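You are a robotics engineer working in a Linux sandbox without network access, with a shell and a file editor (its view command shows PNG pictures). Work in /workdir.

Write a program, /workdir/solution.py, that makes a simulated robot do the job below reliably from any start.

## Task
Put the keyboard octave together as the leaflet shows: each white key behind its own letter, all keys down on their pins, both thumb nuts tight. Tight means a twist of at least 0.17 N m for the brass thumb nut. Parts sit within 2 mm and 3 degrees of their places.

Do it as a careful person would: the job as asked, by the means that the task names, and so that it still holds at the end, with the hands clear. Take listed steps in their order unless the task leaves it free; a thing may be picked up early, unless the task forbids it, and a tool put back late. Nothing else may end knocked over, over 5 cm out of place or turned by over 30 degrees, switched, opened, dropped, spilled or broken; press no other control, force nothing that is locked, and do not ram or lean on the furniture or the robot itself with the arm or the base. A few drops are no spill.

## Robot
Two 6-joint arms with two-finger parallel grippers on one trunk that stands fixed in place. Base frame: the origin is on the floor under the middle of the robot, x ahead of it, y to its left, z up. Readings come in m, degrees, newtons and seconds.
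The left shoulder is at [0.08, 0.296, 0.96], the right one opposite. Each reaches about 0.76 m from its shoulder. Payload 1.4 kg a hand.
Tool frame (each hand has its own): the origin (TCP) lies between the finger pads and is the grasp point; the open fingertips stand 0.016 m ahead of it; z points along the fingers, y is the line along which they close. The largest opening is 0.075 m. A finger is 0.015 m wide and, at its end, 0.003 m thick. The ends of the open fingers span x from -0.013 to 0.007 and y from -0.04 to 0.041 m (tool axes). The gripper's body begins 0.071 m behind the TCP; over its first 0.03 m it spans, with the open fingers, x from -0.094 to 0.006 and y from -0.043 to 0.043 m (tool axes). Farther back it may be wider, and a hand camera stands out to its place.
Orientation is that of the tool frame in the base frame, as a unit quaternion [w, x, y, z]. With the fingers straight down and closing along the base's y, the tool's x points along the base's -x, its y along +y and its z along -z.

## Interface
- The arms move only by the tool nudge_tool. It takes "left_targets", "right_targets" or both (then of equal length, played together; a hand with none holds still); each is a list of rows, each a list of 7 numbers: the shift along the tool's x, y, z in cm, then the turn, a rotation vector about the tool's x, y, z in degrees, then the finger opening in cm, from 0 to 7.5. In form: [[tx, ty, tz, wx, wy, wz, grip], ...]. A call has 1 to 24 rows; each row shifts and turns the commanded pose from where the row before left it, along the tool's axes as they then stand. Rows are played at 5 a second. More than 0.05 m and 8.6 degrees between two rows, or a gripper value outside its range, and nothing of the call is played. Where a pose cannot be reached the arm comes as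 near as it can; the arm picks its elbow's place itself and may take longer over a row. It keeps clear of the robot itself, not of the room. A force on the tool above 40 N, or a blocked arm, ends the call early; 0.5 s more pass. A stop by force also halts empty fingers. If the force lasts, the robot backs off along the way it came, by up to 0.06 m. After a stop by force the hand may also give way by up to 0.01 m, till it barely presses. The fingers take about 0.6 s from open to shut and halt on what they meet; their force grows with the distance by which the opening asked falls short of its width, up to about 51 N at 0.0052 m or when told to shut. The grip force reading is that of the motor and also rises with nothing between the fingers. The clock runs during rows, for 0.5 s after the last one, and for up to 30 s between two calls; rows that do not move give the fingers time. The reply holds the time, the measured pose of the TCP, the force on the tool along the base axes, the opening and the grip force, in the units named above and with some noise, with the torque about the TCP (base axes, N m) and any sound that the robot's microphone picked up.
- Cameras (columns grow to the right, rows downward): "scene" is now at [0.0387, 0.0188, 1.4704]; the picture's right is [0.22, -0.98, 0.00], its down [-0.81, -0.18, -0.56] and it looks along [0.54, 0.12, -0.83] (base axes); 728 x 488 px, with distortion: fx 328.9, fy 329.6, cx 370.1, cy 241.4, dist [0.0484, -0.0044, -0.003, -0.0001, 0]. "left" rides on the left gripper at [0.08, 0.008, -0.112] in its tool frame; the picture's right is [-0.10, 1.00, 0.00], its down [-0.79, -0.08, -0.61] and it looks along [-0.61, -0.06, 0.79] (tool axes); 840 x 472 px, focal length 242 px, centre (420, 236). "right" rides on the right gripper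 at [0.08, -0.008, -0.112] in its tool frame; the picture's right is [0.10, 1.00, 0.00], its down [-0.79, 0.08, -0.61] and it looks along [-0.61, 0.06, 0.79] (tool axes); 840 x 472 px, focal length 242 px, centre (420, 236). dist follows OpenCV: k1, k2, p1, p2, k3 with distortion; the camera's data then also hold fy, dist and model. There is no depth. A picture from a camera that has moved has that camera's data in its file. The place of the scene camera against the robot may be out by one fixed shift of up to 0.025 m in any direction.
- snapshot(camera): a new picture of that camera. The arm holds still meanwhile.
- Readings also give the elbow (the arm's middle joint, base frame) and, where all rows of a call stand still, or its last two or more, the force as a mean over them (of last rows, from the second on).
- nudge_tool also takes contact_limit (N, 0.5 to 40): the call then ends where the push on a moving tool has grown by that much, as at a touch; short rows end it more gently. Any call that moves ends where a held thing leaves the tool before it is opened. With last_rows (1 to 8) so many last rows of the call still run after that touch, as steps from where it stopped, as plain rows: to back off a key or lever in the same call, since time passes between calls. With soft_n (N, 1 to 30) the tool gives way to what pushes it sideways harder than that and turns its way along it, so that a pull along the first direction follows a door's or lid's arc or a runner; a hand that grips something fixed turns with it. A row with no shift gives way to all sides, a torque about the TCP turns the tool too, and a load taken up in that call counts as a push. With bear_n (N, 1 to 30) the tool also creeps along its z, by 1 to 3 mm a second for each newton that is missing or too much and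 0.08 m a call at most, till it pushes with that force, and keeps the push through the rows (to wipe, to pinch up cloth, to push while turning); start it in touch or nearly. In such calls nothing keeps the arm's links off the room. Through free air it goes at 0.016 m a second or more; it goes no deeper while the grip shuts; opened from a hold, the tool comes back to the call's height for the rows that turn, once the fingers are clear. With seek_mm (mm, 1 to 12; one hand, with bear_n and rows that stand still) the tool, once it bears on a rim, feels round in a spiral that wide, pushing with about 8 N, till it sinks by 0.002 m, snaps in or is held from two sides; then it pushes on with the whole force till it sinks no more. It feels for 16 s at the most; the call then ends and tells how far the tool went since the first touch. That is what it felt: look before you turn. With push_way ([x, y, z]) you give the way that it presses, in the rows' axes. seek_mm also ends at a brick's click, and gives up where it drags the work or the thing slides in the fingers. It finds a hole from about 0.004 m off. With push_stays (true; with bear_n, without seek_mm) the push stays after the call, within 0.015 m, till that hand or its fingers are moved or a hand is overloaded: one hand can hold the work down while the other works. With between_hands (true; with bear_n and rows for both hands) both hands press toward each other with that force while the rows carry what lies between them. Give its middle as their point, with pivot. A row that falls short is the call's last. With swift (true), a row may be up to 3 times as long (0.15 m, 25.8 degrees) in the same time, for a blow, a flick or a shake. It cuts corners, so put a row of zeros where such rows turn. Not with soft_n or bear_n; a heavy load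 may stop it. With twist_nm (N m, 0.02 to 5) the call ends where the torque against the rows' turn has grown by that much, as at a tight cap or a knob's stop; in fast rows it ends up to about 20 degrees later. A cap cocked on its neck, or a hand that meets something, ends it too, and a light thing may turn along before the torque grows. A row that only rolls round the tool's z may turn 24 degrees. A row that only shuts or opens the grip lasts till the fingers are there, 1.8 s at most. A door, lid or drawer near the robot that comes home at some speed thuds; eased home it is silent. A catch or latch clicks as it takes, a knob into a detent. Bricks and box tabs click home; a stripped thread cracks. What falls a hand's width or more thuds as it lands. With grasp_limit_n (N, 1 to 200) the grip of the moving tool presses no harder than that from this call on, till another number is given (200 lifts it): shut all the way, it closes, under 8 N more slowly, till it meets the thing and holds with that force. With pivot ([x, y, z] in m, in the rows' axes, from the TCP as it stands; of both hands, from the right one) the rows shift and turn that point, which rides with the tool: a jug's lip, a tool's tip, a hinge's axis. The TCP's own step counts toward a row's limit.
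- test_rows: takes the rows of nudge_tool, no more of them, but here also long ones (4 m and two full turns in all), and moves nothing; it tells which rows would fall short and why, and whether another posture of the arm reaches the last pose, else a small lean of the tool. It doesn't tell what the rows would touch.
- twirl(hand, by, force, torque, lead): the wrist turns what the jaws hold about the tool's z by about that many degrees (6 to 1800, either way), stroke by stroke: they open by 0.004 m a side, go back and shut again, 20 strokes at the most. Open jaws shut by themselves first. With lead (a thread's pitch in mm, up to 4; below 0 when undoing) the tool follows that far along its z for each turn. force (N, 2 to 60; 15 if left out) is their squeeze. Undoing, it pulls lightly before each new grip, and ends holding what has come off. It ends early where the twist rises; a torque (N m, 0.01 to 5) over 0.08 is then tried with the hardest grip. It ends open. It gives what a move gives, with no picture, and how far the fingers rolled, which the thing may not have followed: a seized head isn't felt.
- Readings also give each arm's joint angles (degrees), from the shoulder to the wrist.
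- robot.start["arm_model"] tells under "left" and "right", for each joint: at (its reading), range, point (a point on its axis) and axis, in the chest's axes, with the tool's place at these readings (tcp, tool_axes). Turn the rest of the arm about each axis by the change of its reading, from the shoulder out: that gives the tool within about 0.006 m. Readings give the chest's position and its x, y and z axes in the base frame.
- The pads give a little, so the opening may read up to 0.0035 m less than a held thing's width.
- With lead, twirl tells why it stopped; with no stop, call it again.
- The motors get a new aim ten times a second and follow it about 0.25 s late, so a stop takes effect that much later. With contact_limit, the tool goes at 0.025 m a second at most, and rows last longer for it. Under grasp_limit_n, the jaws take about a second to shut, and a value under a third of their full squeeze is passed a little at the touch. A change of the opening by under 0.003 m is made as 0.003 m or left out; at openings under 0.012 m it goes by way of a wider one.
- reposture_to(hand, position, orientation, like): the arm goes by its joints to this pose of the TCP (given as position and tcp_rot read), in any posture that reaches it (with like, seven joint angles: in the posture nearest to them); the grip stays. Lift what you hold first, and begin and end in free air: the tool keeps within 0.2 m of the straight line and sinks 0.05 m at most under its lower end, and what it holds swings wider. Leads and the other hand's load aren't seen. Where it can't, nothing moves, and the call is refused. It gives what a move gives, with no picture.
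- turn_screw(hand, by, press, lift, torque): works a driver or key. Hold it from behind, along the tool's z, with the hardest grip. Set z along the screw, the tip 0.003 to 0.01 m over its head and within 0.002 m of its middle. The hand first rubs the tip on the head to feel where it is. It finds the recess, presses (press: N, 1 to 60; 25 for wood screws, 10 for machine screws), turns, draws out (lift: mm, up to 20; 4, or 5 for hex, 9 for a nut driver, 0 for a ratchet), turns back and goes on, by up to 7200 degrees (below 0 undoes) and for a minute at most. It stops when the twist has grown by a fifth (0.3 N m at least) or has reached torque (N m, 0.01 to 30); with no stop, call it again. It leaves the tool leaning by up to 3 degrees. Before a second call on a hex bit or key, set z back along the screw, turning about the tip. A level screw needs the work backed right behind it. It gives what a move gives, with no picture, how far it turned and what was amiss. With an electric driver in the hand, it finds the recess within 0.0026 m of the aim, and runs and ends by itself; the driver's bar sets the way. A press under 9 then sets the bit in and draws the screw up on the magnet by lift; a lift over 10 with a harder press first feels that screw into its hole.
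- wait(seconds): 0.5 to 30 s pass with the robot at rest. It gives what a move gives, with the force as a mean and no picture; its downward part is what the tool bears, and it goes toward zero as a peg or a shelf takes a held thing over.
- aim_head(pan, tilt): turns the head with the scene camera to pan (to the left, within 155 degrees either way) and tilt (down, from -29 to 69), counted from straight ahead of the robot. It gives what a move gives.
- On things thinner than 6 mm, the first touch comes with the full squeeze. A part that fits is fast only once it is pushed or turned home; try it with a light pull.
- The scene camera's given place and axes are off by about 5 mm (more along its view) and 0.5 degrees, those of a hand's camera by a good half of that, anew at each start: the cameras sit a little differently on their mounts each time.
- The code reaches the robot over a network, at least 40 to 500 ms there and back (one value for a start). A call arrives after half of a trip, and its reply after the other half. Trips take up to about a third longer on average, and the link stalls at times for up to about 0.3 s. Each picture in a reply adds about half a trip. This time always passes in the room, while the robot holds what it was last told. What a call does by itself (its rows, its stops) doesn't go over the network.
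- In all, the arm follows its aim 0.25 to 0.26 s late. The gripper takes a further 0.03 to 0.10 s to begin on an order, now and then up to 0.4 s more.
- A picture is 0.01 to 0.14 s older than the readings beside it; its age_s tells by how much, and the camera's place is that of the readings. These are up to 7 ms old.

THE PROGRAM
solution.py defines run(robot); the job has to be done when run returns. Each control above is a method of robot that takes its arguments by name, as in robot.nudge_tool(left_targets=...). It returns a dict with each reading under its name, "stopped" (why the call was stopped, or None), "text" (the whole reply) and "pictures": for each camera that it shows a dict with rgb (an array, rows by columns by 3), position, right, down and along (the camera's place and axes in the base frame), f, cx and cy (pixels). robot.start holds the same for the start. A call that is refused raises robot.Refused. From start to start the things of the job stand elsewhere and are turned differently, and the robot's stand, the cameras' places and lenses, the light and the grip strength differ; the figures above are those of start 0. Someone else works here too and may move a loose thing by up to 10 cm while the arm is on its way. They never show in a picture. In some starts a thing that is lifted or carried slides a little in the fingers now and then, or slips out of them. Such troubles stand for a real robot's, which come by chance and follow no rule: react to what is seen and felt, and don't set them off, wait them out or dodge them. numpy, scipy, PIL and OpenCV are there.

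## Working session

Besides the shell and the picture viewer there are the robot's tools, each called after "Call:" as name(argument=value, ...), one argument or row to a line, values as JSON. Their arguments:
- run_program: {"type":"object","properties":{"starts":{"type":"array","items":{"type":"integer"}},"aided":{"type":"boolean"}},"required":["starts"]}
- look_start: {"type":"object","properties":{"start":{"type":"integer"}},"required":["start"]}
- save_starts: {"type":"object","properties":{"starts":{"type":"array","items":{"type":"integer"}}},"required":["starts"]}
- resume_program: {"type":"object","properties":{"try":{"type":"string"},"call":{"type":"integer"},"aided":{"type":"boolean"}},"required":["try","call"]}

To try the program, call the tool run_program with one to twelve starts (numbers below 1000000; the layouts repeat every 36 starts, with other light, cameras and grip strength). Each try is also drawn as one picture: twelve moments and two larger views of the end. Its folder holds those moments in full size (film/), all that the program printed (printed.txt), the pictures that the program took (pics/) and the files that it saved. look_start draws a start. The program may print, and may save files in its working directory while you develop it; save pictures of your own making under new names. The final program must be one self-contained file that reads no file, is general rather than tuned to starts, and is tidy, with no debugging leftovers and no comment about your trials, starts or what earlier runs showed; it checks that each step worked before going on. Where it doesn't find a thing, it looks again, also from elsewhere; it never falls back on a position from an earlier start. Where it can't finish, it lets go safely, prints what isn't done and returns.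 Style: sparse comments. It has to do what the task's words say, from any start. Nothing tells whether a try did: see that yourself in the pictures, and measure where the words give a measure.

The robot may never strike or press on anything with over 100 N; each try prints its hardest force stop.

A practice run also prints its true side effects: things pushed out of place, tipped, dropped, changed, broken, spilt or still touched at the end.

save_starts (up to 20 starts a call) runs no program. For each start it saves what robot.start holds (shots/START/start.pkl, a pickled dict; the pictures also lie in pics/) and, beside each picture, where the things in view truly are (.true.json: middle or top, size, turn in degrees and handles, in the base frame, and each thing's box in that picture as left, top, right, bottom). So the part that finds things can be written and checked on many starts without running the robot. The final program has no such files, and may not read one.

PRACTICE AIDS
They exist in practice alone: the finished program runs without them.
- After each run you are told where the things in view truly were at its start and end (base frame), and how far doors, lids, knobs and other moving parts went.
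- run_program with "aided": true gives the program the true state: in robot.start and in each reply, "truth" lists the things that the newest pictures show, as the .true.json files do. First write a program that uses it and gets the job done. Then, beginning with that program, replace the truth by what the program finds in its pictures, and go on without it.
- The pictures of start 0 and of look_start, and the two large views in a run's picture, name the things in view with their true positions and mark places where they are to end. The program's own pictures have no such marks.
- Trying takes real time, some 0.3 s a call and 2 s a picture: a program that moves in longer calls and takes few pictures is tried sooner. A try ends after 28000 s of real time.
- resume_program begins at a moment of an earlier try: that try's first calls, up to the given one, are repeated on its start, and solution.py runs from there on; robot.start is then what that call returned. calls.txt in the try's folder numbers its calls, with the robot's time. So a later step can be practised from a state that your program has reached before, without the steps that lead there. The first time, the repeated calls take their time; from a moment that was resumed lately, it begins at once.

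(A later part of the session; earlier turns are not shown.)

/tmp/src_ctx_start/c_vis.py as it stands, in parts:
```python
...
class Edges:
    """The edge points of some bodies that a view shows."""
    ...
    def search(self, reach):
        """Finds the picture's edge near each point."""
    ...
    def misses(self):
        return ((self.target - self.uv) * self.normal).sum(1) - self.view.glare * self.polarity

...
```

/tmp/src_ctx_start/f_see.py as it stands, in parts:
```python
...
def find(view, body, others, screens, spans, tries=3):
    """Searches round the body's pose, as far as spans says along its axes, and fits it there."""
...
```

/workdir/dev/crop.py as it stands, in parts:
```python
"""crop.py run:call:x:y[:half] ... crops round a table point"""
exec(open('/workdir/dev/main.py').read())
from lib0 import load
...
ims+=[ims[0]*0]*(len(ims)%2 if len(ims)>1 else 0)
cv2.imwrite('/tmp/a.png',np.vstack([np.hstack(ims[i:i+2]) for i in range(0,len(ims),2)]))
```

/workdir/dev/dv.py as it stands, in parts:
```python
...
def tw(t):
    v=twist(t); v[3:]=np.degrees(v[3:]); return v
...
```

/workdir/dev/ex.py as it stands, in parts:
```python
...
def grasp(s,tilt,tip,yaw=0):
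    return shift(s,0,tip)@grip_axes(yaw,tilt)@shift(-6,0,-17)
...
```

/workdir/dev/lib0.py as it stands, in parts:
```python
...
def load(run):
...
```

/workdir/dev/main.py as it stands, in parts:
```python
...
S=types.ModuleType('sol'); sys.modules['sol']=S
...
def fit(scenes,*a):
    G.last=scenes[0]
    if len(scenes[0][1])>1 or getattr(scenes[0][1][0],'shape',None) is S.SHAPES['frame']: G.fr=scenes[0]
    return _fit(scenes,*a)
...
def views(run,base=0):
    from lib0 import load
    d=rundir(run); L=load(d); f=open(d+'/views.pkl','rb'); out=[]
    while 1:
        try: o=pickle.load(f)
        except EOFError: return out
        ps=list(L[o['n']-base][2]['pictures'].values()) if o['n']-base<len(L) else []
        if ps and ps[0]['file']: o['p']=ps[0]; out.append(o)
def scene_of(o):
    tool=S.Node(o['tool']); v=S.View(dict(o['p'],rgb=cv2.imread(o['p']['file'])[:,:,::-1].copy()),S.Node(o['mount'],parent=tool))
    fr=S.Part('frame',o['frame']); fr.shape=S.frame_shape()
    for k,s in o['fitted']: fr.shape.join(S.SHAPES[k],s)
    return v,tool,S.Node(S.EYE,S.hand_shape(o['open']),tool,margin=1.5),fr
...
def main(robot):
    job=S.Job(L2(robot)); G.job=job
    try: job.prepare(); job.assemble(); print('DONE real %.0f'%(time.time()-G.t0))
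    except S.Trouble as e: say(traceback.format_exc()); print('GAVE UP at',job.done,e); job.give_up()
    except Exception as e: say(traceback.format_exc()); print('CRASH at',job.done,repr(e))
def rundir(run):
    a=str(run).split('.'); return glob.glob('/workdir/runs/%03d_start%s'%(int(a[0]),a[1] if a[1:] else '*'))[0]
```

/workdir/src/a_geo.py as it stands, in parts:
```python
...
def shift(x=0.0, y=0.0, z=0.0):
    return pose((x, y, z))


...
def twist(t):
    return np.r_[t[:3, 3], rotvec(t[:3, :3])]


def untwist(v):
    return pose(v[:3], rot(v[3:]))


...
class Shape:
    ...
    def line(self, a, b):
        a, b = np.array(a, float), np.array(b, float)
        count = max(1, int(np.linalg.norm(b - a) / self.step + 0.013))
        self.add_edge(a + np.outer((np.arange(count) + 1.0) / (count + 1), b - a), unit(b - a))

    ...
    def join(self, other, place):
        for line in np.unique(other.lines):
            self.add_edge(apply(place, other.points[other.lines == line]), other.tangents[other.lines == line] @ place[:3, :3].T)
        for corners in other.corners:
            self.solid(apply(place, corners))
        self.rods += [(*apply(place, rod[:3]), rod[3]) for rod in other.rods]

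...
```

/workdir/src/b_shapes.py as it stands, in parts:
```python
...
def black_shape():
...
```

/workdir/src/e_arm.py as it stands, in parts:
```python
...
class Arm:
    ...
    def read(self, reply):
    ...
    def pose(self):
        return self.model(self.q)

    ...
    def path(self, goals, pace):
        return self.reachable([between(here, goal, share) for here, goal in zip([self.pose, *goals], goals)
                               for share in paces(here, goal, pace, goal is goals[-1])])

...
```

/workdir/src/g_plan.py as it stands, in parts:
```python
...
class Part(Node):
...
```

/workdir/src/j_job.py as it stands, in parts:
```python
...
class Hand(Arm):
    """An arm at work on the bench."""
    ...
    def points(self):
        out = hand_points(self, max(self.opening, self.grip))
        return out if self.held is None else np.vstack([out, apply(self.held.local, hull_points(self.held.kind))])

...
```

```bash
cd /workdir; cat > /tmp/e.py <<'EOF'
exec(open('/workdir/dev/main.py').read())
out=pickle.load(open('/tmp/blk.pkl','rb'))
sh=S.black_shape()
sh.line((-75.8,-5,16.1),(-75.8,5,16.1))
names={}
for l in np.unique(sh.lines):
    m=sh.lines==l
    if abs(sh.tangents[m][0][1])>0.9: names[l]='x%.1f z%.1f'%tuple(sh.points[m].mean(0)[[0,2]])
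print(names)
ims=[]
for o in out:
    if o['what']!='pick': continue
    v,tool,hand,fr=scene_of(o); held=S.Part(*o['held'],tool); held.shape=sh
    e=S.Edges(v,[held],[hand,fr]); e.search(3); m=e.misses()*np.sign(e.normal[:,1])
    tilt=np.degrees(np.arccos(-o['grasp'][2,2]))
    print(o['st'],o['n'],o['hand'][0],'%2d'%round(tilt),tw(o['grasp']@o['held'][1])[[0,2,4]],' '.join('%s: %5.1f/%3.0f'%(names[l],np.median(m[e.lines==l]),np.median(e.strength[e.lines==l])) if (e.lines==l).any() else ' '*22 for l in names if 'z0.0' not in names[l] or '-76' in names[l]))
    if len(ims)<12 and o['n']%3==0:
        far=e.uv[e.points[:,0]>-10]
        if not len(far): continue
        c=far.mean(0); im=cv2.imread(o['p']['file']); im=(255*(im/255.)**0.6).astype(np.uint8); k=7
        M=np.array([[k,0,115-c[0]*k],[0,k,150-c[1]*k]]); a=cv2.warpAffine(im,M,(230,300),flags=cv2.INTER_CUBIC); b=a.copy()
        for u in e.uv: cv2.circle(b,tuple(np.int32(M@[*u,1])),1,(0,255,0),-1)
        b=b[::-1,::-1].copy(); cv2.putText(b,'%d %d t%d'%(o['st'],o['n'],round(tilt)),(4,14),0,.5,(255,0,255),1); ims.append(b)
ims+=[ims[0]*0]*(12-len(ims))
cv2.imwrite('/tmp/a.png',np.vstack([np.hstack(ims[:6]),np.hstack(ims[6:12])]))
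EOF
python /tmp/e.py
```

```text
{np.int64(1): 'x26.2 z16.1', np.int64(5): 'x26.2 z0.0', np.int64(7): 'x-76.5 z0.0', np.int64(13): 'x-7.5 z27.8', np.int64(15): 'x-71.5 z27.8', np.int64(20): 'x-75.8 z16.1'}
12 295 r 20 [ 0.    0.2  -0.31] x26.2 z16.1:   0.0/ 73 x-76.5 z0.0:   0.2/ 75 x-7.5 z27.8:  -0.2/ 16 x-71.5 z27.8:  -0.2/ 26 x-75.8 z16.1:   0.9/ 17
12 338 r 20 [ 1.09 -0.21 -0.36] x26.2 z16.1:   0.1/ 69 x-76.5 z0.0:   0.2/ 94 x-7.5 z27.8:  -0.3/ 16 x-71.5 z27.8:  -0.2/ 23 x-75.8 z16.1:   0.8/ 23
12 431 r 12 [ 0.95  0.16 -0.18] x26.2 z16.1:   0.0/ 46 x-76.5 z0.0:   0.1/ 92 x-7.5 z27.8:  -0.3/ 27 x-71.5 z27.8:  -0.1/ 44 x-75.8 z16.1:   0.4/ 34
12 457 r  5 [ 0.4  -0.81 -0.1 ] x26.2 z16.1:   0.0/ 60 x-76.5 z0.0:   0.0/ 86 x-7.5 z27.8:  -0.2/ 29 x-71.5 z27.8:  -0.0/ 60 x-75.8 z16.1:   0.3/ 23
12 508 r 20 [ 1.17  0.23 -0.37] x26.2 z16.1:   0.0/ 68 x-76.5 z0.0:   0.1/ 85 x-7.5 z27.8:  -0.1/ 14 x-71.5 z27.8:  -0.2/ 20 x-75.8 z16.1:   0.6/ 18
12 537 r 20 [ 0.19  0.07 -0.39] x26.2 z16.1:  -0.1/ 88 x-76.5 z0.0:   0.3/ 86 x-7.5 z27.8:  -0.0/ 16 x-71.5 z27.8:  -0.4/ 31 x-75.8 z16.1:  -0.7/ 12
13 357 r 28 [ 1.15 -0.5  -0.43] x26.2 z16.1:  -0.1/ 51 x-76.5 z0.0:   0.2/ 45 x-7.5 z27.8:   1.6/  7 x-71.5 z27.8:   2.1/ 40 x-75.8 z16.1:   0.1/  8
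13 484 r 28 [-1.63  1.24  0.78] x26.2 z16.1:  -0.0/ 25 x-76.5 z0.0:  -0.2/ 42 x-7.5 z27.8:   0.5/ 10 x-71.5 z27.8:   0.1/ 27 x-75.8 z16.1:  -1.0/ 13
13 510 r 20 [0.43 0.3  0.17] x26.2 z16.1:  -0.0/ 45 x-76.5 z0.0:   0.1/ 45 x-7.5 z27.8:   0.0/  6 x-71.5 z27.8:  -0.1/ 24 x-75.8 z16.1:   0.4/ 13
13 631 r 20 [-0.63 -0.93 -0.05] x26.2 z16.1:  -0.0/ 42 x-76.5 z0.0:   0.1/ 46 x-7.5 z27.8:  -0.1/  4 x-71.5 z27.8:  -0.1/ 35 x-75.8 z16.1:   0.4/ 12
13 658 r 20 [-0.79 -0.93 -0.03] x26.2 z16.1:   0.0/ 47 x-76.5 z0.0:   0.1/ 47 x-7.5 z27.8:  -0.1/ 12 x-71.5 z27.8:  -0.1/ 15 x-75.8 z16.1:   0.5/ 17
14 303 r 36 [-0.05 -0.04 -0.3 ]                        x-76.5 z0.0:   0.1/ 67 x-7.5 z27.8:  -0.1/ 21 x-71.5 z27.8:  -0.2/ 14 x-75.8 z16.1:   0.1/ 21
14 415 r 28 [-0.33  0.73 -0.16] x26.2 z16.1:   0.0/ 72 x-76.5 z0.0:  -0.0/ 66 x-7.5 z27.8:   0.3/  4 x-71.5 z27.8:  -0.0/ 17 x-75.8 z16.1:  -0.4/ 14
14 528 r 20 [-1.08 -1.74 -0.47] x26.2 z16.1:   0.1/ 34 x-76.5 z0.0:  -0.0/ 57 x-7.5 z27.8:  -0.1/ 16 x-71.5 z27.8:   0.0/ 45 x-75.8 z16.1:  -0.6/ 20
14 558 r 20 [ 0.17  0.45 -0.23] x26.2 z16.1:   0.0/ 51 x-76.5 z0.0:   0.0/ 71 x-7.5 z27.8:  -0.7/ 20 x-71.5 z27.8:  -0.0/ 42 x-75.8 z16.1:  -0.3/ 14
14 587 r 20 [ 0.58  0.54 -0.  ] x26.2 z16.1:   0.1/ 74 x-76.5 z0.0:   0.0/ 71 x-7.5 z27.8:  -0.7/ 13 x-71.5 z27.8:   0.0/ 21 x-75.8 z16.1:  -0.1/ 25
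15 319 l 42 [-0.99  2.02 -0.39]                        x-76.5 z0.0:  -0.2/ 73 x-7.5 z27.8:   0.5/ 69 x-71.5 z27.8:   0.8/ 21 x-75.8 z16.1:   0.7/ 33
15 371 r 42 [ 0.95  0.18 -0.08]                        x-76.5 z0.0:  -0.0/ 69 x-7.5 z27.8:   0.0/ 43 x-71.5 z27.8:   0.0/ 18 x-75.8 z16.1:   1.1/ 59
15 409 r 36 [-0.15 -0.74 -0.08]                        x-76.5 z0.0:   0.2/ 62 x-7.5 z27.8:  -0.2/ 64 x-71.5 z27.8:  -0.7/ 48 x-75.8 z16.1:   1.7/ 62
15 447 r 28 [-0.44 -0.31  0.08] x26.2 z16.1:  -0.1/ 40 x-76.5 z0.0:   0.1/ 76 x-7.5 z27.8:  -0.0/  4 x-71.5 z27.8:  -0.5/ 25 x-75.8 z16.1:  -0.6/ 21
15 472 r 28 [-0.68 -0.05  0.25] x26.2 z16.1:   0.0/ 75 x-76.5 z0.0:   0.1/ 74 x-7.5 z27.8:  -0.3/ 16 x-71.5 z27.8:  -0.6/ 15 x-75.8 z16.1:  -0.6/ 23
16 313 l 28 [0.13 1.09 0.08] x26.2 z16.1:  -0.2/ 17 x-76.5 z0.0:  -0.1/ 83 x-7.5 z27.8:   0.5/ 15 x-71.5 z27.8:  -0.2/ 17 x-75.8 z16.1:  -0.6/ 26
16 389 r 42 [ 1.79 -3.1  -0.69]                        x-76.5 z0.0:   0.0/ 74 x-7.5 z27.8:   0.0/ 44 x-71.5 z27.8:   0.0/ 56 x-75.8 z16.1:   2.2/ 91
16 444 r 36 [-0.44  0.07 -0.6 ] x26.2 z16.1:   1.2/ 26 x-76.5 z0.0:   0.1/ 70 x-7.5 z27.8:  -0.9/ 62 x-71.5 z27.8:  -0.3/ 75 x-75.8 z16.1:   1.9/ 87
16 576 r 36 [-0.25  0.25 -0.08] x26.2 z16.1:  -0.1/ 63 x-76.5 z0.0:   0.1/ 83 x-7.5 z27.8:   0.1/ 63 x-71.5 z27.8:  -0.8/ 75 x-75.8 z16.1:   1.5/ 83
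16 619 r 28 [ 1.78 -0.67 -0.1 ] x26.2 z16.1:  -0.0/ 92 x-76.5 z0.0:   0.1/ 85 x-7.5 z27.8:  -0.2/ 10 x-71.5 z27.8:  -0.2/ 67 x-75.8 z16.1:   1.2/ 44
17 281 l 12 [-0.6   0.87  0.04] x26.2 z16.1:   0.1/ 96 x-76.5 z0.0:   0.2/111 x-7.5 z27.8:  -0.3/ 36 x-71.5 z27.8:  -0.1/ 26 x-75.8 z16.1:   0.2/ 35
17 338 r 28 [-1.46  5.03 -2.22] x26.2 z16.1:  -0.1/  2 x-76.5 z0.0:  -0.2/ 60 x-7.5 z27.8:   0.1/ 59 x-71.5 z27.8:   0.5/ 11 x-75.8 z16.1:   0.5/ 17
17 559 r 20 [ 1.26 -0.43 -0.45] x26.2 z16.1:  -0.0/ 56 x-76.5 z0.0:   0.1/ 66 x-7.5 z27.8:   0.1/ 15 x-71.5 z27.8:  -0.1/ 13 x-75.8 z16.1:   0.9/ 19
17 610 r 12 [ 1.54  0.42 -0.59] x26.2 z16.1:   0.0/ 38 x-76.5 z0.0:   0.0/ 70 x-7.5 z27.8:   0.0/ 22 x-71.5 z27.8:  -0.1/ 27 x-75.8 z16.1:   0.6/ 17
17 683 r 12 [-1.61  0.47 -0.55] x26.2 z16.1:  -0.1/ 54 x-76.5 z0.0:   0.0/ 62 x-7.5 z27.8:   0.1/ 20 x-71.5 z27.8:  -0.1/ 25 x-75.8 z16.1:   0.6/ 17
17 703 r  5 [ 0.33 -0.48 -0.4 ] x26.2 z16.1:  -0.0/ 60 x-76.5 z0.0:   0.1/ 76 x-7.5 z27.8:   0.1/ 20 x-71.5 z27.8:  -0.1/ 26 x-75.8 z16.1:   0.6/ 11
18 286 l 20 [-0.41 -0.01 -0.58] x26.2 z16.1:  -0.1/ 85 x-76.5 z0.0:   0.2/ 95 x-7.5 z27.8:  -0.0/ 28 x-71.5 z27.8:  -0.3/ 41 x-75.8 z16.1:   0.4/ 24
18 356 l 28 [-0.17 -1.66 -0.34] x26.2 z16.1:   0.0/ 65 x-76.5 z0.0:   0.1/ 90 x-7.5 z27.8:  -0.0/ 16 x-71.5 z27.8:  -0.5/ 12 x-75.8 z16.1:   0.4/ 20
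18 398 r 42 [ 1.42 -0.82 -1.38]                        x-76.5 z0.0:   0.1/ 74 x-7.5 z27.8:  -0.1/ 41 x-71.5 z27.8:  -0.2/ 17 x-75.8 z16.1:   2.3/ 28
18 471 l 20 [1.14 0.61 0.06] x26.2 z16.1:   0.3/ 27 x-76.5 z0.0:  -0.0/102 x-7.5 z27.8:  -0.3/ 25 x-71.5 z27.8:   0.1/ 30 x-75.8 z16.1:  -0.2/ 31
18 531 r 36 [0.29 0.06 0.2 ]                        x-76.5 z0.0:   0.1/ 63 x-7.5 z27.8:  -0.0/ 14 x-71.5 z27.8:  -0.1/ 31 x-75.8 z16.1:   1.9/ 38
19 353 r 20 [ 0.77  0.87 -0.75] x26.2 z16.1:   0.0/ 50 x-76.5 z0.0:   0.1/ 59 x-7.5 z27.8:  -0.2/ 12 x-71.5 z27.8:  -0.2/ 18 x-75.8 z16.1:  -1.8/ 16
19 458 r 20 [ 0.62 -0.78 -0.61] x26.2 z16.1:  -0.0/ 50 x-76.5 z0.0:   0.1/ 64 x-7.5 z27.8:   0.1/ 11 x-71.5 z27.8:  -0.1/ 20 x-75.8 z16.1:  -0.4/ 13
19 493 r 20 [ 1.27  1.49 -0.61] x26.2 z16.1:   0.2/ 48 x-76.5 z0.0:  -0.1/ 65 x-7.5 z27.8:  -0.6/ 10 x-71.5 z27.8:   0.1/ 36 x-75.8 z16.1:  -0.5/  9
19 564 r 20 [ 0.43 -0.77 -0.86] x26.2 z16.1:  -0.0/ 52 x-76.5 z0.0:   0.1/ 60 x-7.5 z27.8:  -0.2/  9 x-71.5 z27.8:  -0.1/ 18 x-75.8 z16.1:   0.6/ 12
19 644 r 20 [ 0.34 -1.19 -0.57] x26.2 z16.1:  -0.0/ 63 x-76.5 z0.0:   0.2/ 50 x-7.5 z27.8:  -0.1/ 12 x-71.5 z27.8:  -0.5/ 19 x-75.8 z16.1:   0.4/ 10
20 314 l 20 [ 0.24  0.24 -0.48] x26.2 z16.1:   0.0/ 66 x-76.5 z0.0:   0.2/ 90 x-7.5 z27.8:  -0.1/ 28 x-71.5 z27.8:  -0.4/ 24 x-75.8 z16.1:   0.5/ 24
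20 344 l 42 [-2.15 -3.16  0.24]                        x-76.5 z0.0:   0.1/ 84 x-7.5 z27.8:   0.2/ 17 x-71.5 z27.8:  -0.3/ 17 x-75.8 z16.1:  -0.2/ 19
20 382 l 28 [-0.68  0.22  0.46] x26.2 z16.1:   0.3/ 63 x-76.5 z0.0:  -0.2/ 88 x-7.5 z27.8:  -0.6/ 25 x-71.5 z27.8:   0.1/ 24 x-75.8 z16.1:  -0.2/ 11
20 425 r 28 [ 1.01 -1.98 -0.93] x26.2 z16.1:   0.2/  8 x-76.5 z0.0:  -0.1/ 85 x-7.5 z27.8:   1.7/104 x-71.5 z27.8:   1.0/ 21 x-75.8 z16.1:  -0.6/ 18
20 456 r 28 [ 1.41  0.18 -2.44] x26.2 z16.1:   0.0/ 11 x-76.5 z0.0:   0.1/ 72 x-7.5 z27.8:   0.3/ 89 x-71.5 z27.8:   2.0/ 31 x-75.8 z16.1:   0.1/ 12
21 344 l 42 [-12.95   2.11  -2.09]                        x-76.5 z0.0:  -0.3/ 56 x-7.5 z27.8:   0.5/ 57 x-71.5 z27.8:   0.2/ 21 x-75.8 z16.1:   0.7/ 21
21 367 l 36 [-0.19 -0.06  0.2 ]                        x-76.5 z0.0:  -0.1/ 69 x-7.5 z27.8:  -0.0/ 30 x-71.5 z27.8:   0.2/ 10 x-75.8 z16.1:   0.7/ 31
21 396 r 42 [ 4.35 -1.07 -0.92]                        x-76.5 z0.0:   0.2/ 53 x-7.5 z27.8:  -0.1/ 26 x-71.5 z27.8:  -0.3/ 50 x-75.8 z16.1:   2.0/ 72
21 530 r 36 [ 1.07  0.04 -0.62] x26.2 z16.1:   0.1/ 51 x-76.5 z0.0:   0.1/ 71 x-7.5 z27.8:  -0.0/ 53 x-71.5 z27.8:  -0.2/ 42 x-75.8 z16.1:   1.9/ 49
21 602 r 36 [-1.65 -1.36  0.11]                        x-76.5 z0.0:   0.2/ 60 x-7.5 z27.8:  -0.1/ 62 x-71.5 z27.8:  -0.5/ 48 x-75.8 z16.1:   1.8/ 66
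```

View /tmp/a.png

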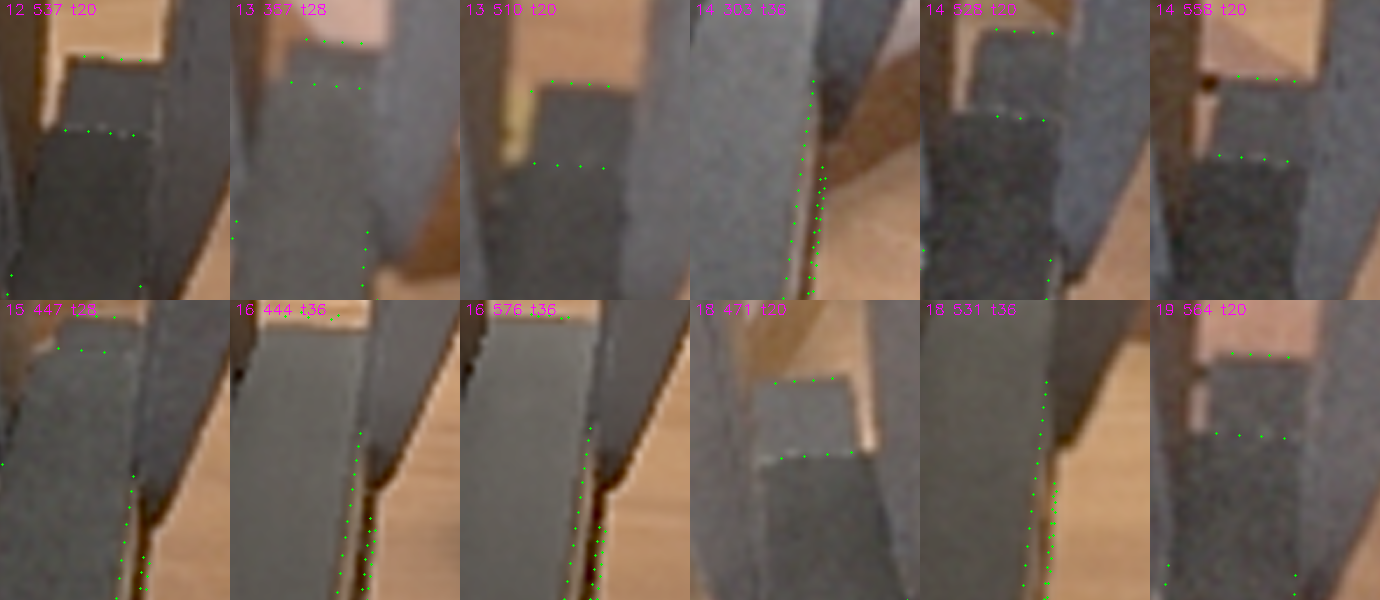

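```bash
cd /workdir; cat > dev/mk_held.py <<'EOF'
"""collects in-hand sequences with the kinematic start"""
exec(open('/workdir/dev/main.py').read())
from lib0 import load
seqs=[]
for st in range(11,22):
    run='31.%d'%st; d=rundir(run); L=load(d); V=views(run)
    job,_=pickle.load(open(sorted(glob.glob(d+'/ck*.pkl'))[-1],'rb'))
    for i,o in enumerate(V):
        if o['what']=='pick' and o['held']:
            loc=V[i-1]; h=[x for x in job.hands if x.name==o['hand']][0]; h.fix=S.EYE
            n=loc['n']-1
            while o['hand']+'_joint angles' not in L[n][2]: n-=1
            h.read(L[n][2]); h.fix=loc['tool']@S.inv(h.pose)
            n=loc['n']
            while not(L[n][0]=='nudge_tool' and L[n][1][o['hand']+'_targets'][-1][6]==0): n+=1
            h.read(L[n][2]); kind=o['held'][0]
            w=min((w for k,w in loc['loose'] if k==kind),key=lambda w:np.linalg.norm((w@o['grasp']-h.pose)[:3,3]))
            x,_,z=(S.inv(h.pose@S.inv(o['grasp']))@w)[:3,3]
            seqs.append(dict(st=st,kind=kind,start=S.inv(o['grasp'])@S.shift(x,0,z),kin=tw(S.inv(h.pose@S.inv(o['grasp']))@w),views=[o]))
        elif o['held'] and seqs and seqs[-1]['st']==st: seqs[-1]['views'].append(o)
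pickle.dump(seqs,open('/workdir/dev/held31.pkl','wb'))
for s in seqs:
    if s['kind']=='black': print(s['st'],s['views'][0]['n'],s['kin'][[0,2,4]],tw(s['views'][0]['grasp']@s['views'][0]['held'][1])[[0,2,4]])
EOF
python dev/mk_held.py | paste - - | cut -c1-130
```

```text
12 295 [-0.53  0.29 -0.06] [ 0.    0.2  -0.31]	12 338 [ 0.79 -0.46 -0.34] [ 1.09 -0.21 -0.36]
12 431 [ 0.6   0.56 -0.03] [ 0.95  0.16 -0.18]	12 457 [ 0.2  -0.87 -0.06] [ 0.4  -0.81 -0.1 ]
12 508 [ 0.5   0.15 -0.17] [ 1.17  0.23 -0.37]	12 537 [-0.32 -0.03  0.07] [ 0.19  0.07 -0.39]
13 357 [-0.58 -0.38  0.21] [ 1.15 -0.5  -0.43]	13 484 [-0.16 -0.05  0.03] [-1.63  1.24  0.78]
13 510 [0.1  0.45 0.28] [0.43 0.3  0.17]	13 631 [-0.51 -0.93  0.05] [-0.63 -0.93 -0.05]
13 658 [-0.92 -0.98  0.06] [-0.79 -0.93 -0.03]	14 303 [-0.33  0.07 -0.04] [-0.05 -0.04 -0.3 ]
14 415 [-1.12 -0.79  0.23] [-0.33  0.73 -0.16]	14 528 [-1.43 -0.95  0.17] [-1.08 -1.74 -0.47]
14 558 [-0.01  0.68 -0.12] [ 0.17  0.45 -0.23]	14 587 [0.43 0.27 0.02] [ 0.58  0.54 -0.  ]
15 319 [ 0.21  0.43 -0.13] [-0.99  2.02 -0.39]	15 371 [ 1.67 -0.11 -0.18] [ 0.95  0.18 -0.08]
15 409 [-0.3  -0.74  0.15] [-0.15 -0.74 -0.08]	15 447 [-0.31 -0.62  0.06] [-0.44 -0.31  0.08]
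15 472 [-0.2  -0.03  0.01] [-0.68 -0.05  0.25]	16 313 [ 1.23 -0.51  0.41] [0.13 1.09 0.08]
16 389 [-2.05 -1.1   0.33] [ 1.79 -3.1  -0.69]	16 444 [-0.43 -1.05  0.11] [-0.44  0.07 -0.6 ]
16 576 [-0.54 -0.2   0.02] [-0.25  0.25 -0.08]	16 619 [ 1.63 -0.51 -0.18] [ 1.78 -0.67 -0.1 ]
17 281 [0.45 0.67 0.34] [-0.6   0.87  0.04]	17 338 [-0.18 -0.55 -0.09] [-1.46  5.03 -2.22]
17 559 [ 0.14 -0.97 -0.05] [ 1.26 -0.43 -0.45]	17 610 [ 1.49 -0.01 -0.09] [ 1.54  0.42 -0.59]
17 683 [-1.53  0.15 -0.17] [-1.61  0.47 -0.55]	17 703 [-0.92 -1.17  0.13] [ 0.33 -0.48 -0.4 ]
18 286 [-0.45  0.07 -0.1 ] [-0.41 -0.01 -0.58]	18 356 [-1.4  -4.52  0.4 ] [-0.17 -1.66 -0.34]
18 398 [-0.4  -0.95 -0.35] [ 1.42 -0.82 -1.38]	18 471 [ 0.36 -0.71  0.26] [1.14 0.61 0.06]
18 531 [-0.01 -0.64  0.86] [0.29 0.06 0.2 ]	19 353 [ 0.16  0.5  -0.2 ] [ 0.77  0.87 -0.75]
19 458 [-0.57 -1.26  0.26] [ 0.62 -0.78 -0.61]	19 493 [ 0.43  1.08 -0.48] [ 1.27  1.49 -0.61]
19 564 [-0.68  0.09 -0.1 ] [ 0.43 -0.77 -0.86]	19 644 [-0.43 -1.18  0.07] [ 0.34 -1.19 -0.57]
20 314 [-0.    0.08  0.08] [ 0.24  0.24 -0.48]	20 344 [-2.89 -6.24  0.34] [-2.15 -3.16  0.24]
20 382 [-1.44 -0.54 -0.27] [-0.68  0.22  0.46]	20 425 [-0.15 -0.58 -0.04] [ 1.01 -1.98 -0.93]
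20 456 [-0.08  0.39 -0.18] [ 1.41  0.18 -2.44]	21 344 [-0.64 -0.65  0.06] [-12.95   2.11  -2.09]
21 367 [ 0.31 -0.47 -0.06] [-0.19 -0.06  0.2 ]	21 396 [ 0.27 -0.13 -0.16] [ 4.35 -1.07 -0.92]
21 530 [ 0.32  0.01 -0.16] [ 1.07  0.04 -0.62]	21 602 [-1.46 -1.87  0.47] [-1.65 -1.36  0.11]
```

```bash
cd /workdir; cat > dev/t_held2.py <<'EOF'
exec(open('/workdir/dev/main.py').read())
from multiprocessing import Pool
seqs=pickle.load(open('/workdir/dev/held31.pkl','rb'))
kinds=sys.argv[1].split(','); verbose=[a for a in sys.argv[2:] if ':' in a]
if os.path.exists('/tmp/var.py'): exec(open('/tmp/var.py').read(),S.__dict__)
seqs=[s for s in seqs if s['kind'] in kinds or ('white' in kinds and s['kind'] in S.LETTERS)]
if verbose: seqs=[s for s in seqs if '%d:%d'%(s['st'],s['views'][0]['n']) in verbose]
class O: pass
def one(s):
    h=S.Hand.__new__(S.Hand); h.check_hold=lambda:None; h.bench=O(); h.grasp=O(); h.grasp.pose=s['views'][0]['grasp']
    h.held=S.Part(s['kind'],s['start']); h.held.merit=1.0; out=[]; t=time.process_time()
    for o in s['views']:
        v,tool,hand,fr=scene_of(o); h.bench.frame=fr; S.LOG=[]
        h.find_held(v,tool,hand,least=0)
        out.append(tw(h.grasp.pose@h.held.local)[[0,2,4]])
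        if verbose: print(o['n'],out[-1],'%.2f'%h.held.score,'old',tw(o['grasp']@o['held'][1])[[0,2,4]],S.LOG)
    r=tw(S.inv(o['seat'])@o['tool']@h.held.local)[[0,2,4]] if o['seat'] is not None else np.full(3,99.); r0=tw(S.inv(o['seat'])@o['tool']@o['held'][1])[[0,2,4]] if o['seat'] is not None else np.full(3,99.)
    out=np.array(out); return s['st'],s['views'][0]['n'],len(out),r,r0,np.abs(np.diff(out,axis=0)).max(0) if len(out)>1 else np.zeros(3),out[0],out[-1],(time.process_time()-t)/len(out)
if verbose: R=list(map(one,seqs))
else:
    cv2.setNumThreads(1)
    with Pool(2) as p: R=p.map(one,seqs,1)
good=[r for r in R if np.abs(r[4]).max()<30]
for r in R:
    if (r in good if 0 else np.abs(r[4]).max()<30 and np.abs(r[3]-[0,0.5,0]).max()>2.2) or r[5].max()>2: print(*r[:3],'end',r[3],'old',r[4],'jump',r[5],'in',r[6],r[7])
for k,name in((3,'new'),(4,'old')):
    a=np.array([r[k] for r in good]); print(name,'median',np.median(a,0),'q80 dev',np.percentile(np.abs(a-np.median(a,0)),80,0),'q95',np.percentile(np.abs(a-np.median(a,0)),95,0))
print(len(R),'seqs; cpu/view %.2f'%np.mean([r[8] for r in R]))
EOF
cat > /tmp/var.py <<'EOF'
IN_HAND = np.r_[0.7, 0.5, 0.7, np.radians([0.5, 0.8, 0.5])]
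SLID = np.r_[2.0, 0.5, 2.0, np.radians([0.5, 2.0, 0.5])]
def find_held(self, view, tool, hand, least=0.45):
    held, sigma, found, screens = self.held, tool.sigma, [], [hand, self.bench.frame]
    held.parent, tool.sigma = tool, None
    def level(t):
        x, _, z, _, pitch, _ = twist(self.grasp.pose @ t)
        return inv(self.grasp.pose) @ untwist(np.array([x, 0, z, 0, pitch, 0]))
    start, anchor = level(held.local), held.prior
    for reach, handicap in ((0, 0), (6, 0.1), (22, 0.13)):
        held.local, held.prior, held.sigma = start, start if reach else anchor, SLID if reach else IN_HAND
        if reach:
            find(view, held, [], screens, [(reach, 1.25), (0, 0), (0.6 * reach, 1.5), (0, 0), (reach, 2), (0, 0)])
        else:
            fit([(view, [held], screens)], (3, 2, 1.5))
        found.append((held.score - handicap, held.local, level(held.local) if reach else anchor))
        LOG.append('%.2f %s'%(held.score,tw(self.grasp.pose@held.local)[[0,2,4]].round(1)))
        if max(found, key=lambda item: item[0])[0] > 0.85 * held.merit:
            break
    held.score, held.local, held.prior = max(found, key=lambda item: item[0])
    held.merit, tool.sigma = max(held.score, 0.9 * held.merit), sigma
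Hand.find_held=find_held
EOF
time python dev/t_held2.py black
```

```text
12 338 12 end [-0.4  -0.28  2.35] old [  3.38  19.12 -11.32] jump [0.35 0.23 0.38] in [ 0.97 -0.21 -0.23] [ 0.73 -0.24 -0.28]
13 357 21 end [-4.43  2.81  0.94] old [-3.67  2.39  0.81] jump [4.8  2.33 1.31] in [-0.21  0.37  0.43] [-5.97  2.79  2.68]
13 484 5 end [ 2.57  0.14 -1.02] old [ 0.51  1.21 -0.56] jump [0.29 0.22 0.57] in [-0.15  0.19 -0.07] [0.06 0.16 0.43]
13 510 26 end [-2.36  3.32  0.32] old [-2.49  3.39  0.36] jump [4.71 3.55 2.35] in [0.32 0.41 0.2 ] [-3.47  3.41  1.77]
13 658 8 end [-0.85  0.77 -0.01] old [0.56 0.06 0.18] jump [2.71 1.74 0.98] in [-0.81 -0.93 -0.  ] [-3.31  0.75  0.82]
16 444 20 end [-1.05 -1.13  2.44] old [-1.97  2.74 -0.42] jump [0.14 0.25 0.51] in [-0.34 -0.89  0.02] [-0.63 -1.   -0.22]
17 338 26 end [-0.42  5.1  -3.09] old [-5.95  2.97  1.27] jump [1.88 6.13 2.63] in [-0.02 -0.03  0.07] [-0.43  5.88 -3.58]
17 610 11 end [-1.75  3.49  0.72] old [-0.63  2.97 -0.14] jump [1.17 1.04 0.51] in [ 1.53  0.29 -0.47] [ 0.12  1.43 -0.26]
17 683 2 end [  2.28  36.62 -10.36] old [  2.31  36.59 -10.39] jump [ 2.77  4.35 10.15] in [-1.6   0.37 -0.47] [  1.18  -3.98 -10.61]
18 531 12 end [-3.06  0.25  0.49] old [-2.93  4.75 -2.52] jump [2.46 0.59 1.43] in [ 0.24 -0.16  0.36] [-2.79  0.26  1.34]
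19 353 14 end [-0.65  1.18 -0.07] old [-2.43  3.05  0.25] jump [3.46 2.93 3.3 ] in [ 0.49  0.89 -0.43] [-0.02  2.92 -2.86]
19 493 14 end [-2.75  0.6   2.89] old [-1.26  1.66  0.39] jump [1.71 2.07 0.6 ] in [ 0.98  1.23 -0.19] [-1.51  2.72 -1.06]
20 456 18 end [-0.98  3.96 -1.91] old [ 4.39  5.41 -5.85] jump [3.54 2.31 1.97] in [-0.09  0.19 -0.88] [ 2.95 -2.16 -2.45]
21 396 22 end [ 2.17  1.76 -1.9 ] old [ 1.9   1.85 -1.89] jump [4.94 2.1  2.97] in [ 4.92 -1.2  -1.07] [ 5.96  0.72 -3.18]
new median [0.04 0.44 0.06] q80 dev [1.45 1.06 0.88] q95 [2.66 2.96 2.33]
old median [-0.39  1.2   0.12] q80 dev [2.1  1.85 1.41] q95 [4.43 4.08 3.64]
52 seqs; cpu/view 0.05
real	0m13.437s
user	0m24.512s
sys	0m0.792s
```

```bash
cd /workdir; python dev/t_held2.py black 17:338 20:456 21:396 13:510 | cut -c1-190
```

```text
510 [0.32 0.41 0.2 ] 0.91 old [0.43 0.3  0.17] ['0.91 [0.3 0.4 0.2]']
512 [-0.13  0.55  0.36] 0.87 old [-0.35  0.71  0.48] ['0.87 [-0.1  0.6  0.4]']
514 [-4.84  4.1   2.7 ] 0.78 old [-4.86  4.14  2.69] ['0.69 [-0.1  0.6  0.3]', '0.88 [-4.8  4.1  2.7]']
525 [-1.07  1.35  1.41] 0.87 old [-1.33  1.58  1.47] ['0.62 [-4.7  4.   2.6]', '0.97 [-1.1  1.4  1.4]']
528 [-1.38  1.64  1.48] 0.92 old [-0.66  1.06  0.53] ['0.92 [-1.4  1.6  1.5]']
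530 [-4.67  4.05  2.6 ] 0.75 old [-3.61  3.04  1.54] ['0.70 [-1.4  1.6  1.5]', '0.85 [-4.7  4.   2.6]', '0.85 [-4.7  4.1  2.6]']
533 [-0.56  1.02  1.22] 0.83 old [-1.14  1.41  0.71] ['0.60 [-4.5  3.9  2.5]', '0.93 [-0.6  1.   1.2]']
537 [-0.72  1.01  1.12] 0.98 old [-0.31  0.84  0.22] ['0.98 [-0.7  1.   1.1]']
539 [-1.18  1.43  1.28] 0.94 old [-2.57  2.74  1.81] ['0.94 [-1.2  1.4  1.3]']
544 [-1.11  1.37  1.23] 0.95 old [-0.76  1.17  0.36] ['0.95 [-1.1  1.4  1.2]']
547 [-0.58  1.02  1.06] 0.95 old [-0.24  0.82  0.13] ['0.95 [-0.6  1.   1.1]']
549 [-1.12  1.42  1.24] 0.82 old [-2.89  2.92  1.92] ['0.82 [-1.1  1.4  1.2]']
553 [-0.73  1.08  1.1 ] 0.85 old [-4.72  4.16  2.39] ['0.85 [-0.7  1.1  1.1]']
555 [-0.69  1.05  1.08] 0.93 old [-0.96  1.35  1.07] ['0.93 [-0.7  1.   1.1]']
559 [-0.71  0.98  1.08] 0.99 old [-1.04  1.44  1.06] ['0.99 [-0.7  1.   1.1]']
561 [-1.1   1.28  1.2 ] 0.98 old [-0.46  0.92  0.2 ] ['0.98 [-1.1  1.3  1.2]']
567 [-1.04  1.37  1.14] 0.76 old [-2.91  2.67  0.99] ['0.76 [-1.   1.4  1.1]', '0.86 [-2.9  2.9  1.8]', '0.88 [-2.7  2.8  1.8]']
572 [-0.53  1.07  0.98] 0.98 old [-0.75  1.21  0.27] ['0.98 [-0.5  1.1  1. ]']
574 [-1.15  1.4   1.2 ] 0.92 old [-0.92  1.26  0.39] ['0.92 [-1.2  1.4  1.2]']
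576 [-0.7   1.06  1.03] 0.87 old [-0.22  0.79  0.08] ['0.87 [-0.7  1.1  1. ]']
587 [-0.55  1.02  0.98] 0.95 old [-0.1   0.66  0.03] ['0.95 [-0.5  1.   1. ]']
593 [-0.47  1.    0.83] 0.89 old [-0.65  1.06  0.03] ['0.89 [-0.5  1.   0.8]']
595 [-3.3   3.36  1.81] 0.83 old [-4.98  4.2   1.55] ['0.62 [-1.   1.1  1.1]', '0.93 [-3.3  3.4  1.8]']
603 [-3.67  3.55  1.79] 0.84 old [-4.79  4.36  1.64] ['0.84 [-3.7  3.5  1.8]']
611 [-3.42  3.49  1.82] 0.89 old [-3.92  3.91  2.08] ['0.89 [-3.4  3.5  1.8]']
616 [-3.47  3.41  1.77] 0.85 old [-3.6   3.49  1.81] ['0.85 [-3.5  3.4  1.8]']
338 [-0.02 -0.03  0.07] 0.86 old [-1.46  5.03 -2.22] ['0.86 [-0.  -0.   0.1]']
340 [-0.21 -0.08  0.05] 0.89 old [-1.84  5.13 -2.15] ['0.89 [-0.2 -0.1  0. ]']
351 [-0.26 -0.4   0.28] 0.82 old [-2.23  5.81 -2.33] ['0.82 [-0.3 -0.4  0.3]']
362 [-2.14  5.74 -2.35] 0.82 old [-2.28  5.85 -2.32] ['0.69 [-0.3 -0.3  0.3]', '0.92 [-2.1  5.7 -2.4]']
373 [-2.13  5.75 -2.44] 0.85 old [-1.77  5.73 -2.7 ] ['0.85 [-2.1  5.7 -2.4]']
384 [-2.09  5.73 -2.45] 0.86 old [-1.99  5.74 -2.54] ['0.86 [-2.1  5.7 -2.5]']
395 [-2.05  5.77 -2.5 ] 0.88 old [-2.45  6.81 -2.91] ['0.88 [-2.1  5.8 -2.5]']
399 [-2.05  5.78 -2.51] 0.87 old [-2.28  6.75 -2.98] ['0.87 [-2.1  5.8 -2.5]']
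401 [-2.05  5.62 -2.44] 0.97 old [-0.58  0.56 -0.2 ] ['0.97 [-2.   5.6 -2.4]']
413 [-2.08  5.68 -2.43] 0.90 old [-0.59  0.72 -0.27] ['0.90 [-2.1  5.7 -2.4]']
418 [-2.04  5.67 -2.46] 0.88 old [-1.81  5.54 -2.55] ['0.88 [-2.   5.7 -2.5]']
430 [-2.07  5.54 -2.4 ] 0.92 old [-1.67  5.03 -2.34] ['0.92 [-2.1  5.5 -2.4]']
441 [-2.19  5.88 -2.52] 0.81 old [-2.2   5.97 -2.57] ['0.81 [-2.2  5.9 -2.5]']
452 [-2.19  5.9  -2.54] 0.81 old [-2.25  6.1  -2.64] ['0.81 [-2.2  5.9 -2.5]']
456 [-2.18  5.9  -2.55] 0.82 old [-2.26  6.09 -2.63] ['0.82 [-2.2  5.9 -2.6]']
458 [-2.15  5.73 -2.49] 0.83 old [-2.22  6.05 -2.65] ['0.83 [-2.1  5.7 -2.5]']
469 [-2.11  5.79 -2.56] 0.75 old [-2.27  6.54 -2.95] ['0.75 [-2.1  5.8 -2.6]']
480 [-2.15  5.99 -2.66] 0.80 old [-2.33  6.63 -2.98] ['0.80 [-2.2  6.  -2.7]']
491 [-2.09  5.82 -2.62] 0.72 old [-0.86  2.43 -1.29] ['0.72 [-2.1  5.8 -2.6]']
503 [-1.95  5.58 -2.62] 0.80 old [-0.65  2.   -1.22] ['0.80 [-2.   5.6 -2.6]']
514 [-2.01  5.64 -2.64] 0.82 old [-0.49  0.89 -0.64] ['0.82 [-2.   5.6 -2.6]']
517 [-2.16  5.97 -2.72] 0.86 old [-0.14  5.6  -3.66] ['0.86 [-2.2  6.  -2.7]']
525 [-2.17  6.   -2.78] 0.84 old [-1.94  6.2  -3.1 ] ['0.84 [-2.2  6.  -2.8]']
532 [-0.43  6.08 -3.81] 0.72 old [-0.03  5.93 -4.01] ['0.71 [-2.2  6.  -2.8]', '0.82 [-0.4  6.1 -3.8]']
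539 [-0.72  5.88 -3.71] 0.72 old [-5.12  3.26  0.38] ['0.72 [-0.7  5.9 -3.7]']
546 [-0.43  5.88 -3.58] 0.68 old [-5.95  3.7   0.79] ['0.68 [-0.4  5.9 -3.6]']
456 [-0.09  0.19 -0.88] 0.93 old [ 1.41  0.18 -2.44] ['0.93 [-0.1  0.2 -0.9]']
458 [-0.37  0.42 -0.84] 0.95 old [ 1.94  0.06 -2.8 ] ['0.95 [-0.4  0.4 -0.8]']
470 [-0.15 -0.13 -0.67] 0.88 old [ 2.12  0.11 -3.15] ['0.88 [-0.2 -0.1 -0.7]']
481 [-0.18 -0.12 -0.79] 0.84 old [ 2.34 -0.58 -2.89] ['0.84 [-0.2 -0.1 -0.8]']
492 [-0.37  0.02 -0.52] 0.80 old [ 2.16 -0.89 -2.56] ['0.80 [-0.4  0.  -0.5]']
503 [-0.63 -0.03 -0.22] 0.85 old [ 3.   -2.58 -2.1 ] ['0.85 [-0.6 -0.  -0.2]']
508 [-0.56  0.15 -0.45] 0.86 old [ 3.21 -2.41 -2.38] ['0.86 [-0.6  0.1 -0.4]']
512 [-0.57  0.15 -0.43] 0.87 old [ 3.29 -2.43 -2.45] ['0.87 [-0.6  0.2 -0.4]']
514 [ 2.97 -2.16 -2.4 ] 0.84 old [ 3.24 -2.39 -2.44] ['0.70 [-0.2 -0.1 -0.7]', '0.94 [ 3.  -2.2 -2.4]']
525 [ 3.02 -2.3  -2.37] 0.92 old [ 3.2  -2.46 -2.39] ['0.92 [ 3.  -2.3 -2.4]']
536 [ 3.11 -2.11 -2.66] 0.85 old [ 1.59  1.57 -4.  ] ['0.85 [ 3.1 -2.1 -2.7]']
547 [ 3.07 -2.24 -2.54] 0.82 old [ 2.15  2.17 -4.83] ['0.82 [ 3.1 -2.2 -2.5]']
558 [ 3.07 -2.15 -2.6 ] 0.84 old [ 0.98  3.38 -4.78] ['0.84 [ 3.1 -2.2 -2.6]']
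570 [ 3.14 -2.17 -2.63] 0.90 old [ 1.85  1.96 -4.48] ['0.90 [ 3.1 -2.2 -2.6]']
573 [ 2.92 -2.17 -2.58] 0.86 old [ 2.17 -4.6  -0.71] ['0.86 [ 2.9 -2.2 -2.6]']
581 [ 2.97 -1.98 -2.64] 0.78 old [ 0.31 -3.86 -0.1 ] ['0.78 [ 3.  -2.  -2.6]']
588 [ 3.  -2.3 -2.4] 0.92 old [ 0.75 -4.26 -0.12] ['0.92 [ 3.  -2.3 -2.4]']
590 [ 2.95 -2.16 -2.45] 0.79 old [ 8.3  -0.65 -6.38] ['0.79 [ 2.9 -2.2 -2.4]']
396 [ 4.92 -1.2  -1.07] 0.82 old [ 4.35 -1.07 -0.92] ['0.80 [ 0.3 -0.4 -0.4]', '0.91 [ 4.4 -1.1 -0.9]', '0.95 [ 4.9 -1.2 -1.1]']
398 [ 4.84 -1.34 -0.94] 0.91 old [ 4.56 -1.46 -0.75] ['0.91 [ 4.8 -1.3 -0.9]']
404 [ 4.76 -1.09 -1.11] 0.83 old [ 3.55 -1.7  -0.15] ['0.83 [ 4.8 -1.1 -1.1]']
407 [ 4.77 -1.3  -0.97] 0.85 old [ 3.72  3.19 -3.84] ['0.85 [ 4.8 -1.3 -1. ]']
419 [ 4.79 -1.32 -0.98] 0.83 old [ 4.35 -1.43 -0.73] ['0.83 [ 4.8 -1.3 -1. ]']
430 [ 1.07 -0.95  0.7 ] 0.86 old [ 1.11 -1.02  0.73] ['0.71 [ 4.9 -1.3 -1. ]', '0.96 [ 1.1 -1.   0.7]']
442 [ 1.13 -1.03  0.67] 0.93 old [ 1.4  -1.14  0.62] ['0.93 [ 1.1 -1.   0.7]']
446 [ 1.16 -0.93  0.56] 0.94 old [ 3.71  3.22 -4.  ] ['0.94 [ 1.2 -0.9  0.6]']
448 [ 1.16 -0.95  0.59] 0.89 old [ 3.91  2.9  -3.85] ['0.89 [ 1.2 -0.9  0.6]']
452 [ 1.13 -0.96  0.58] 0.92 old [ 3.99  1.67 -3.01] ['0.92 [ 1.1 -1.   0.6]']
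456 [ 1.14 -0.97  0.58] 0.92 old [ 4.01  1.56 -2.92] ['0.92 [ 1.1 -1.   0.6]']
458 [ 0.93 -0.87  0.61] 0.92 old [ 0.57 -0.73  0.67] ['0.92 [ 0.9 -0.9  0.6]']
470 [ 1.17 -0.96  0.46] 0.95 old [ 1.49 -0.85  0.23] ['0.95 [ 1.2 -1.   0.5]']
477 [ 0.93 -0.92  0.53] 0.83 old [ 0.81 -0.28  0.12] ['0.83 [ 0.9 -0.9  0.5]']
479 [ 1.15 -1.06  0.52] 0.83 old [ 4.04  1.5  -3.02] ['0.83 [ 1.2 -1.1  0.5]']
486 [ 1.17 -0.91  0.39] 0.91 old [ 4.36 -0.24 -2.01] ['0.91 [ 1.2 -0.9  0.4]']
489 [ 1.16 -0.92  0.34] 0.90 old [ 4.5  -0.82 -1.6 ] ['0.90 [ 1.2 -0.9  0.3]']
493 [ 1.   -0.8   0.42] 0.92 old [ 1.66 -0.4  -1.18] ['0.92 [ 1.  -0.8  0.4]']
501 [ 0.87 -1.1   0.29] 0.85 old [ 2.92 -0.44 -1.44] ['0.85 [ 0.9 -1.1  0.3]']
508 [ 0.91 -1.27  0.14] 0.75 old [ 2.64 -0.31 -1.54] ['0.75 [ 0.9 -1.3  0.1]']
515 [ 1.02 -1.39 -0.21] 0.79 old [ 1.72 -0.34 -1.31] ['0.79 [ 1.  -1.4 -0.2]']
517 [ 5.96  0.72 -3.18] 0.76 old [ 5.69  0.79 -3.17] ['0.61 [ 0.9 -1.5 -0.2]', '0.86 [ 6.   0.7 -3.2]']
13 510 26 end [-2.36  3.32  0.32] old [-2.49  3.39  0.36] jump [4.71 3.55 2.35] in [0.32 0.41 0.2 ] [-3.47  3.41  1.77]
17 338 26 end [-0.42  5.1  -3.09] old [-5.95  2.97  1.27] jump [1.88 6.13 2.63] in [-0.02 -0.03  0.07] [-0.43  5.88 -3.58]
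20 456 18 end [-0.98  3.96 -1.91] old [ 4.39  5.41 -5.85] jump [3.54 2.31 1.97] in [-0.09  0.19 -0.88] [ 2.95 -2.16 -2.45]
21 396 22 end [ 2.17  1.76 -1.9 ] old [ 1.9   1.85 -1.89] jump [4.94 2.1  2.97] in [ 4.92 -1.2  -1.07] [ 5.96  0.72 -3.18]
new median [-0.7   3.64 -1.91] q80 dev [2.14 1.63 1.6 ] q95 [2.69 1.81 2.07]
old median [-0.3   3.18 -0.77] q80 dev [5.07 1.69 3.25] q95 [5.51 2.09 4.62]
4 seqs; cpu/view 0.05
```

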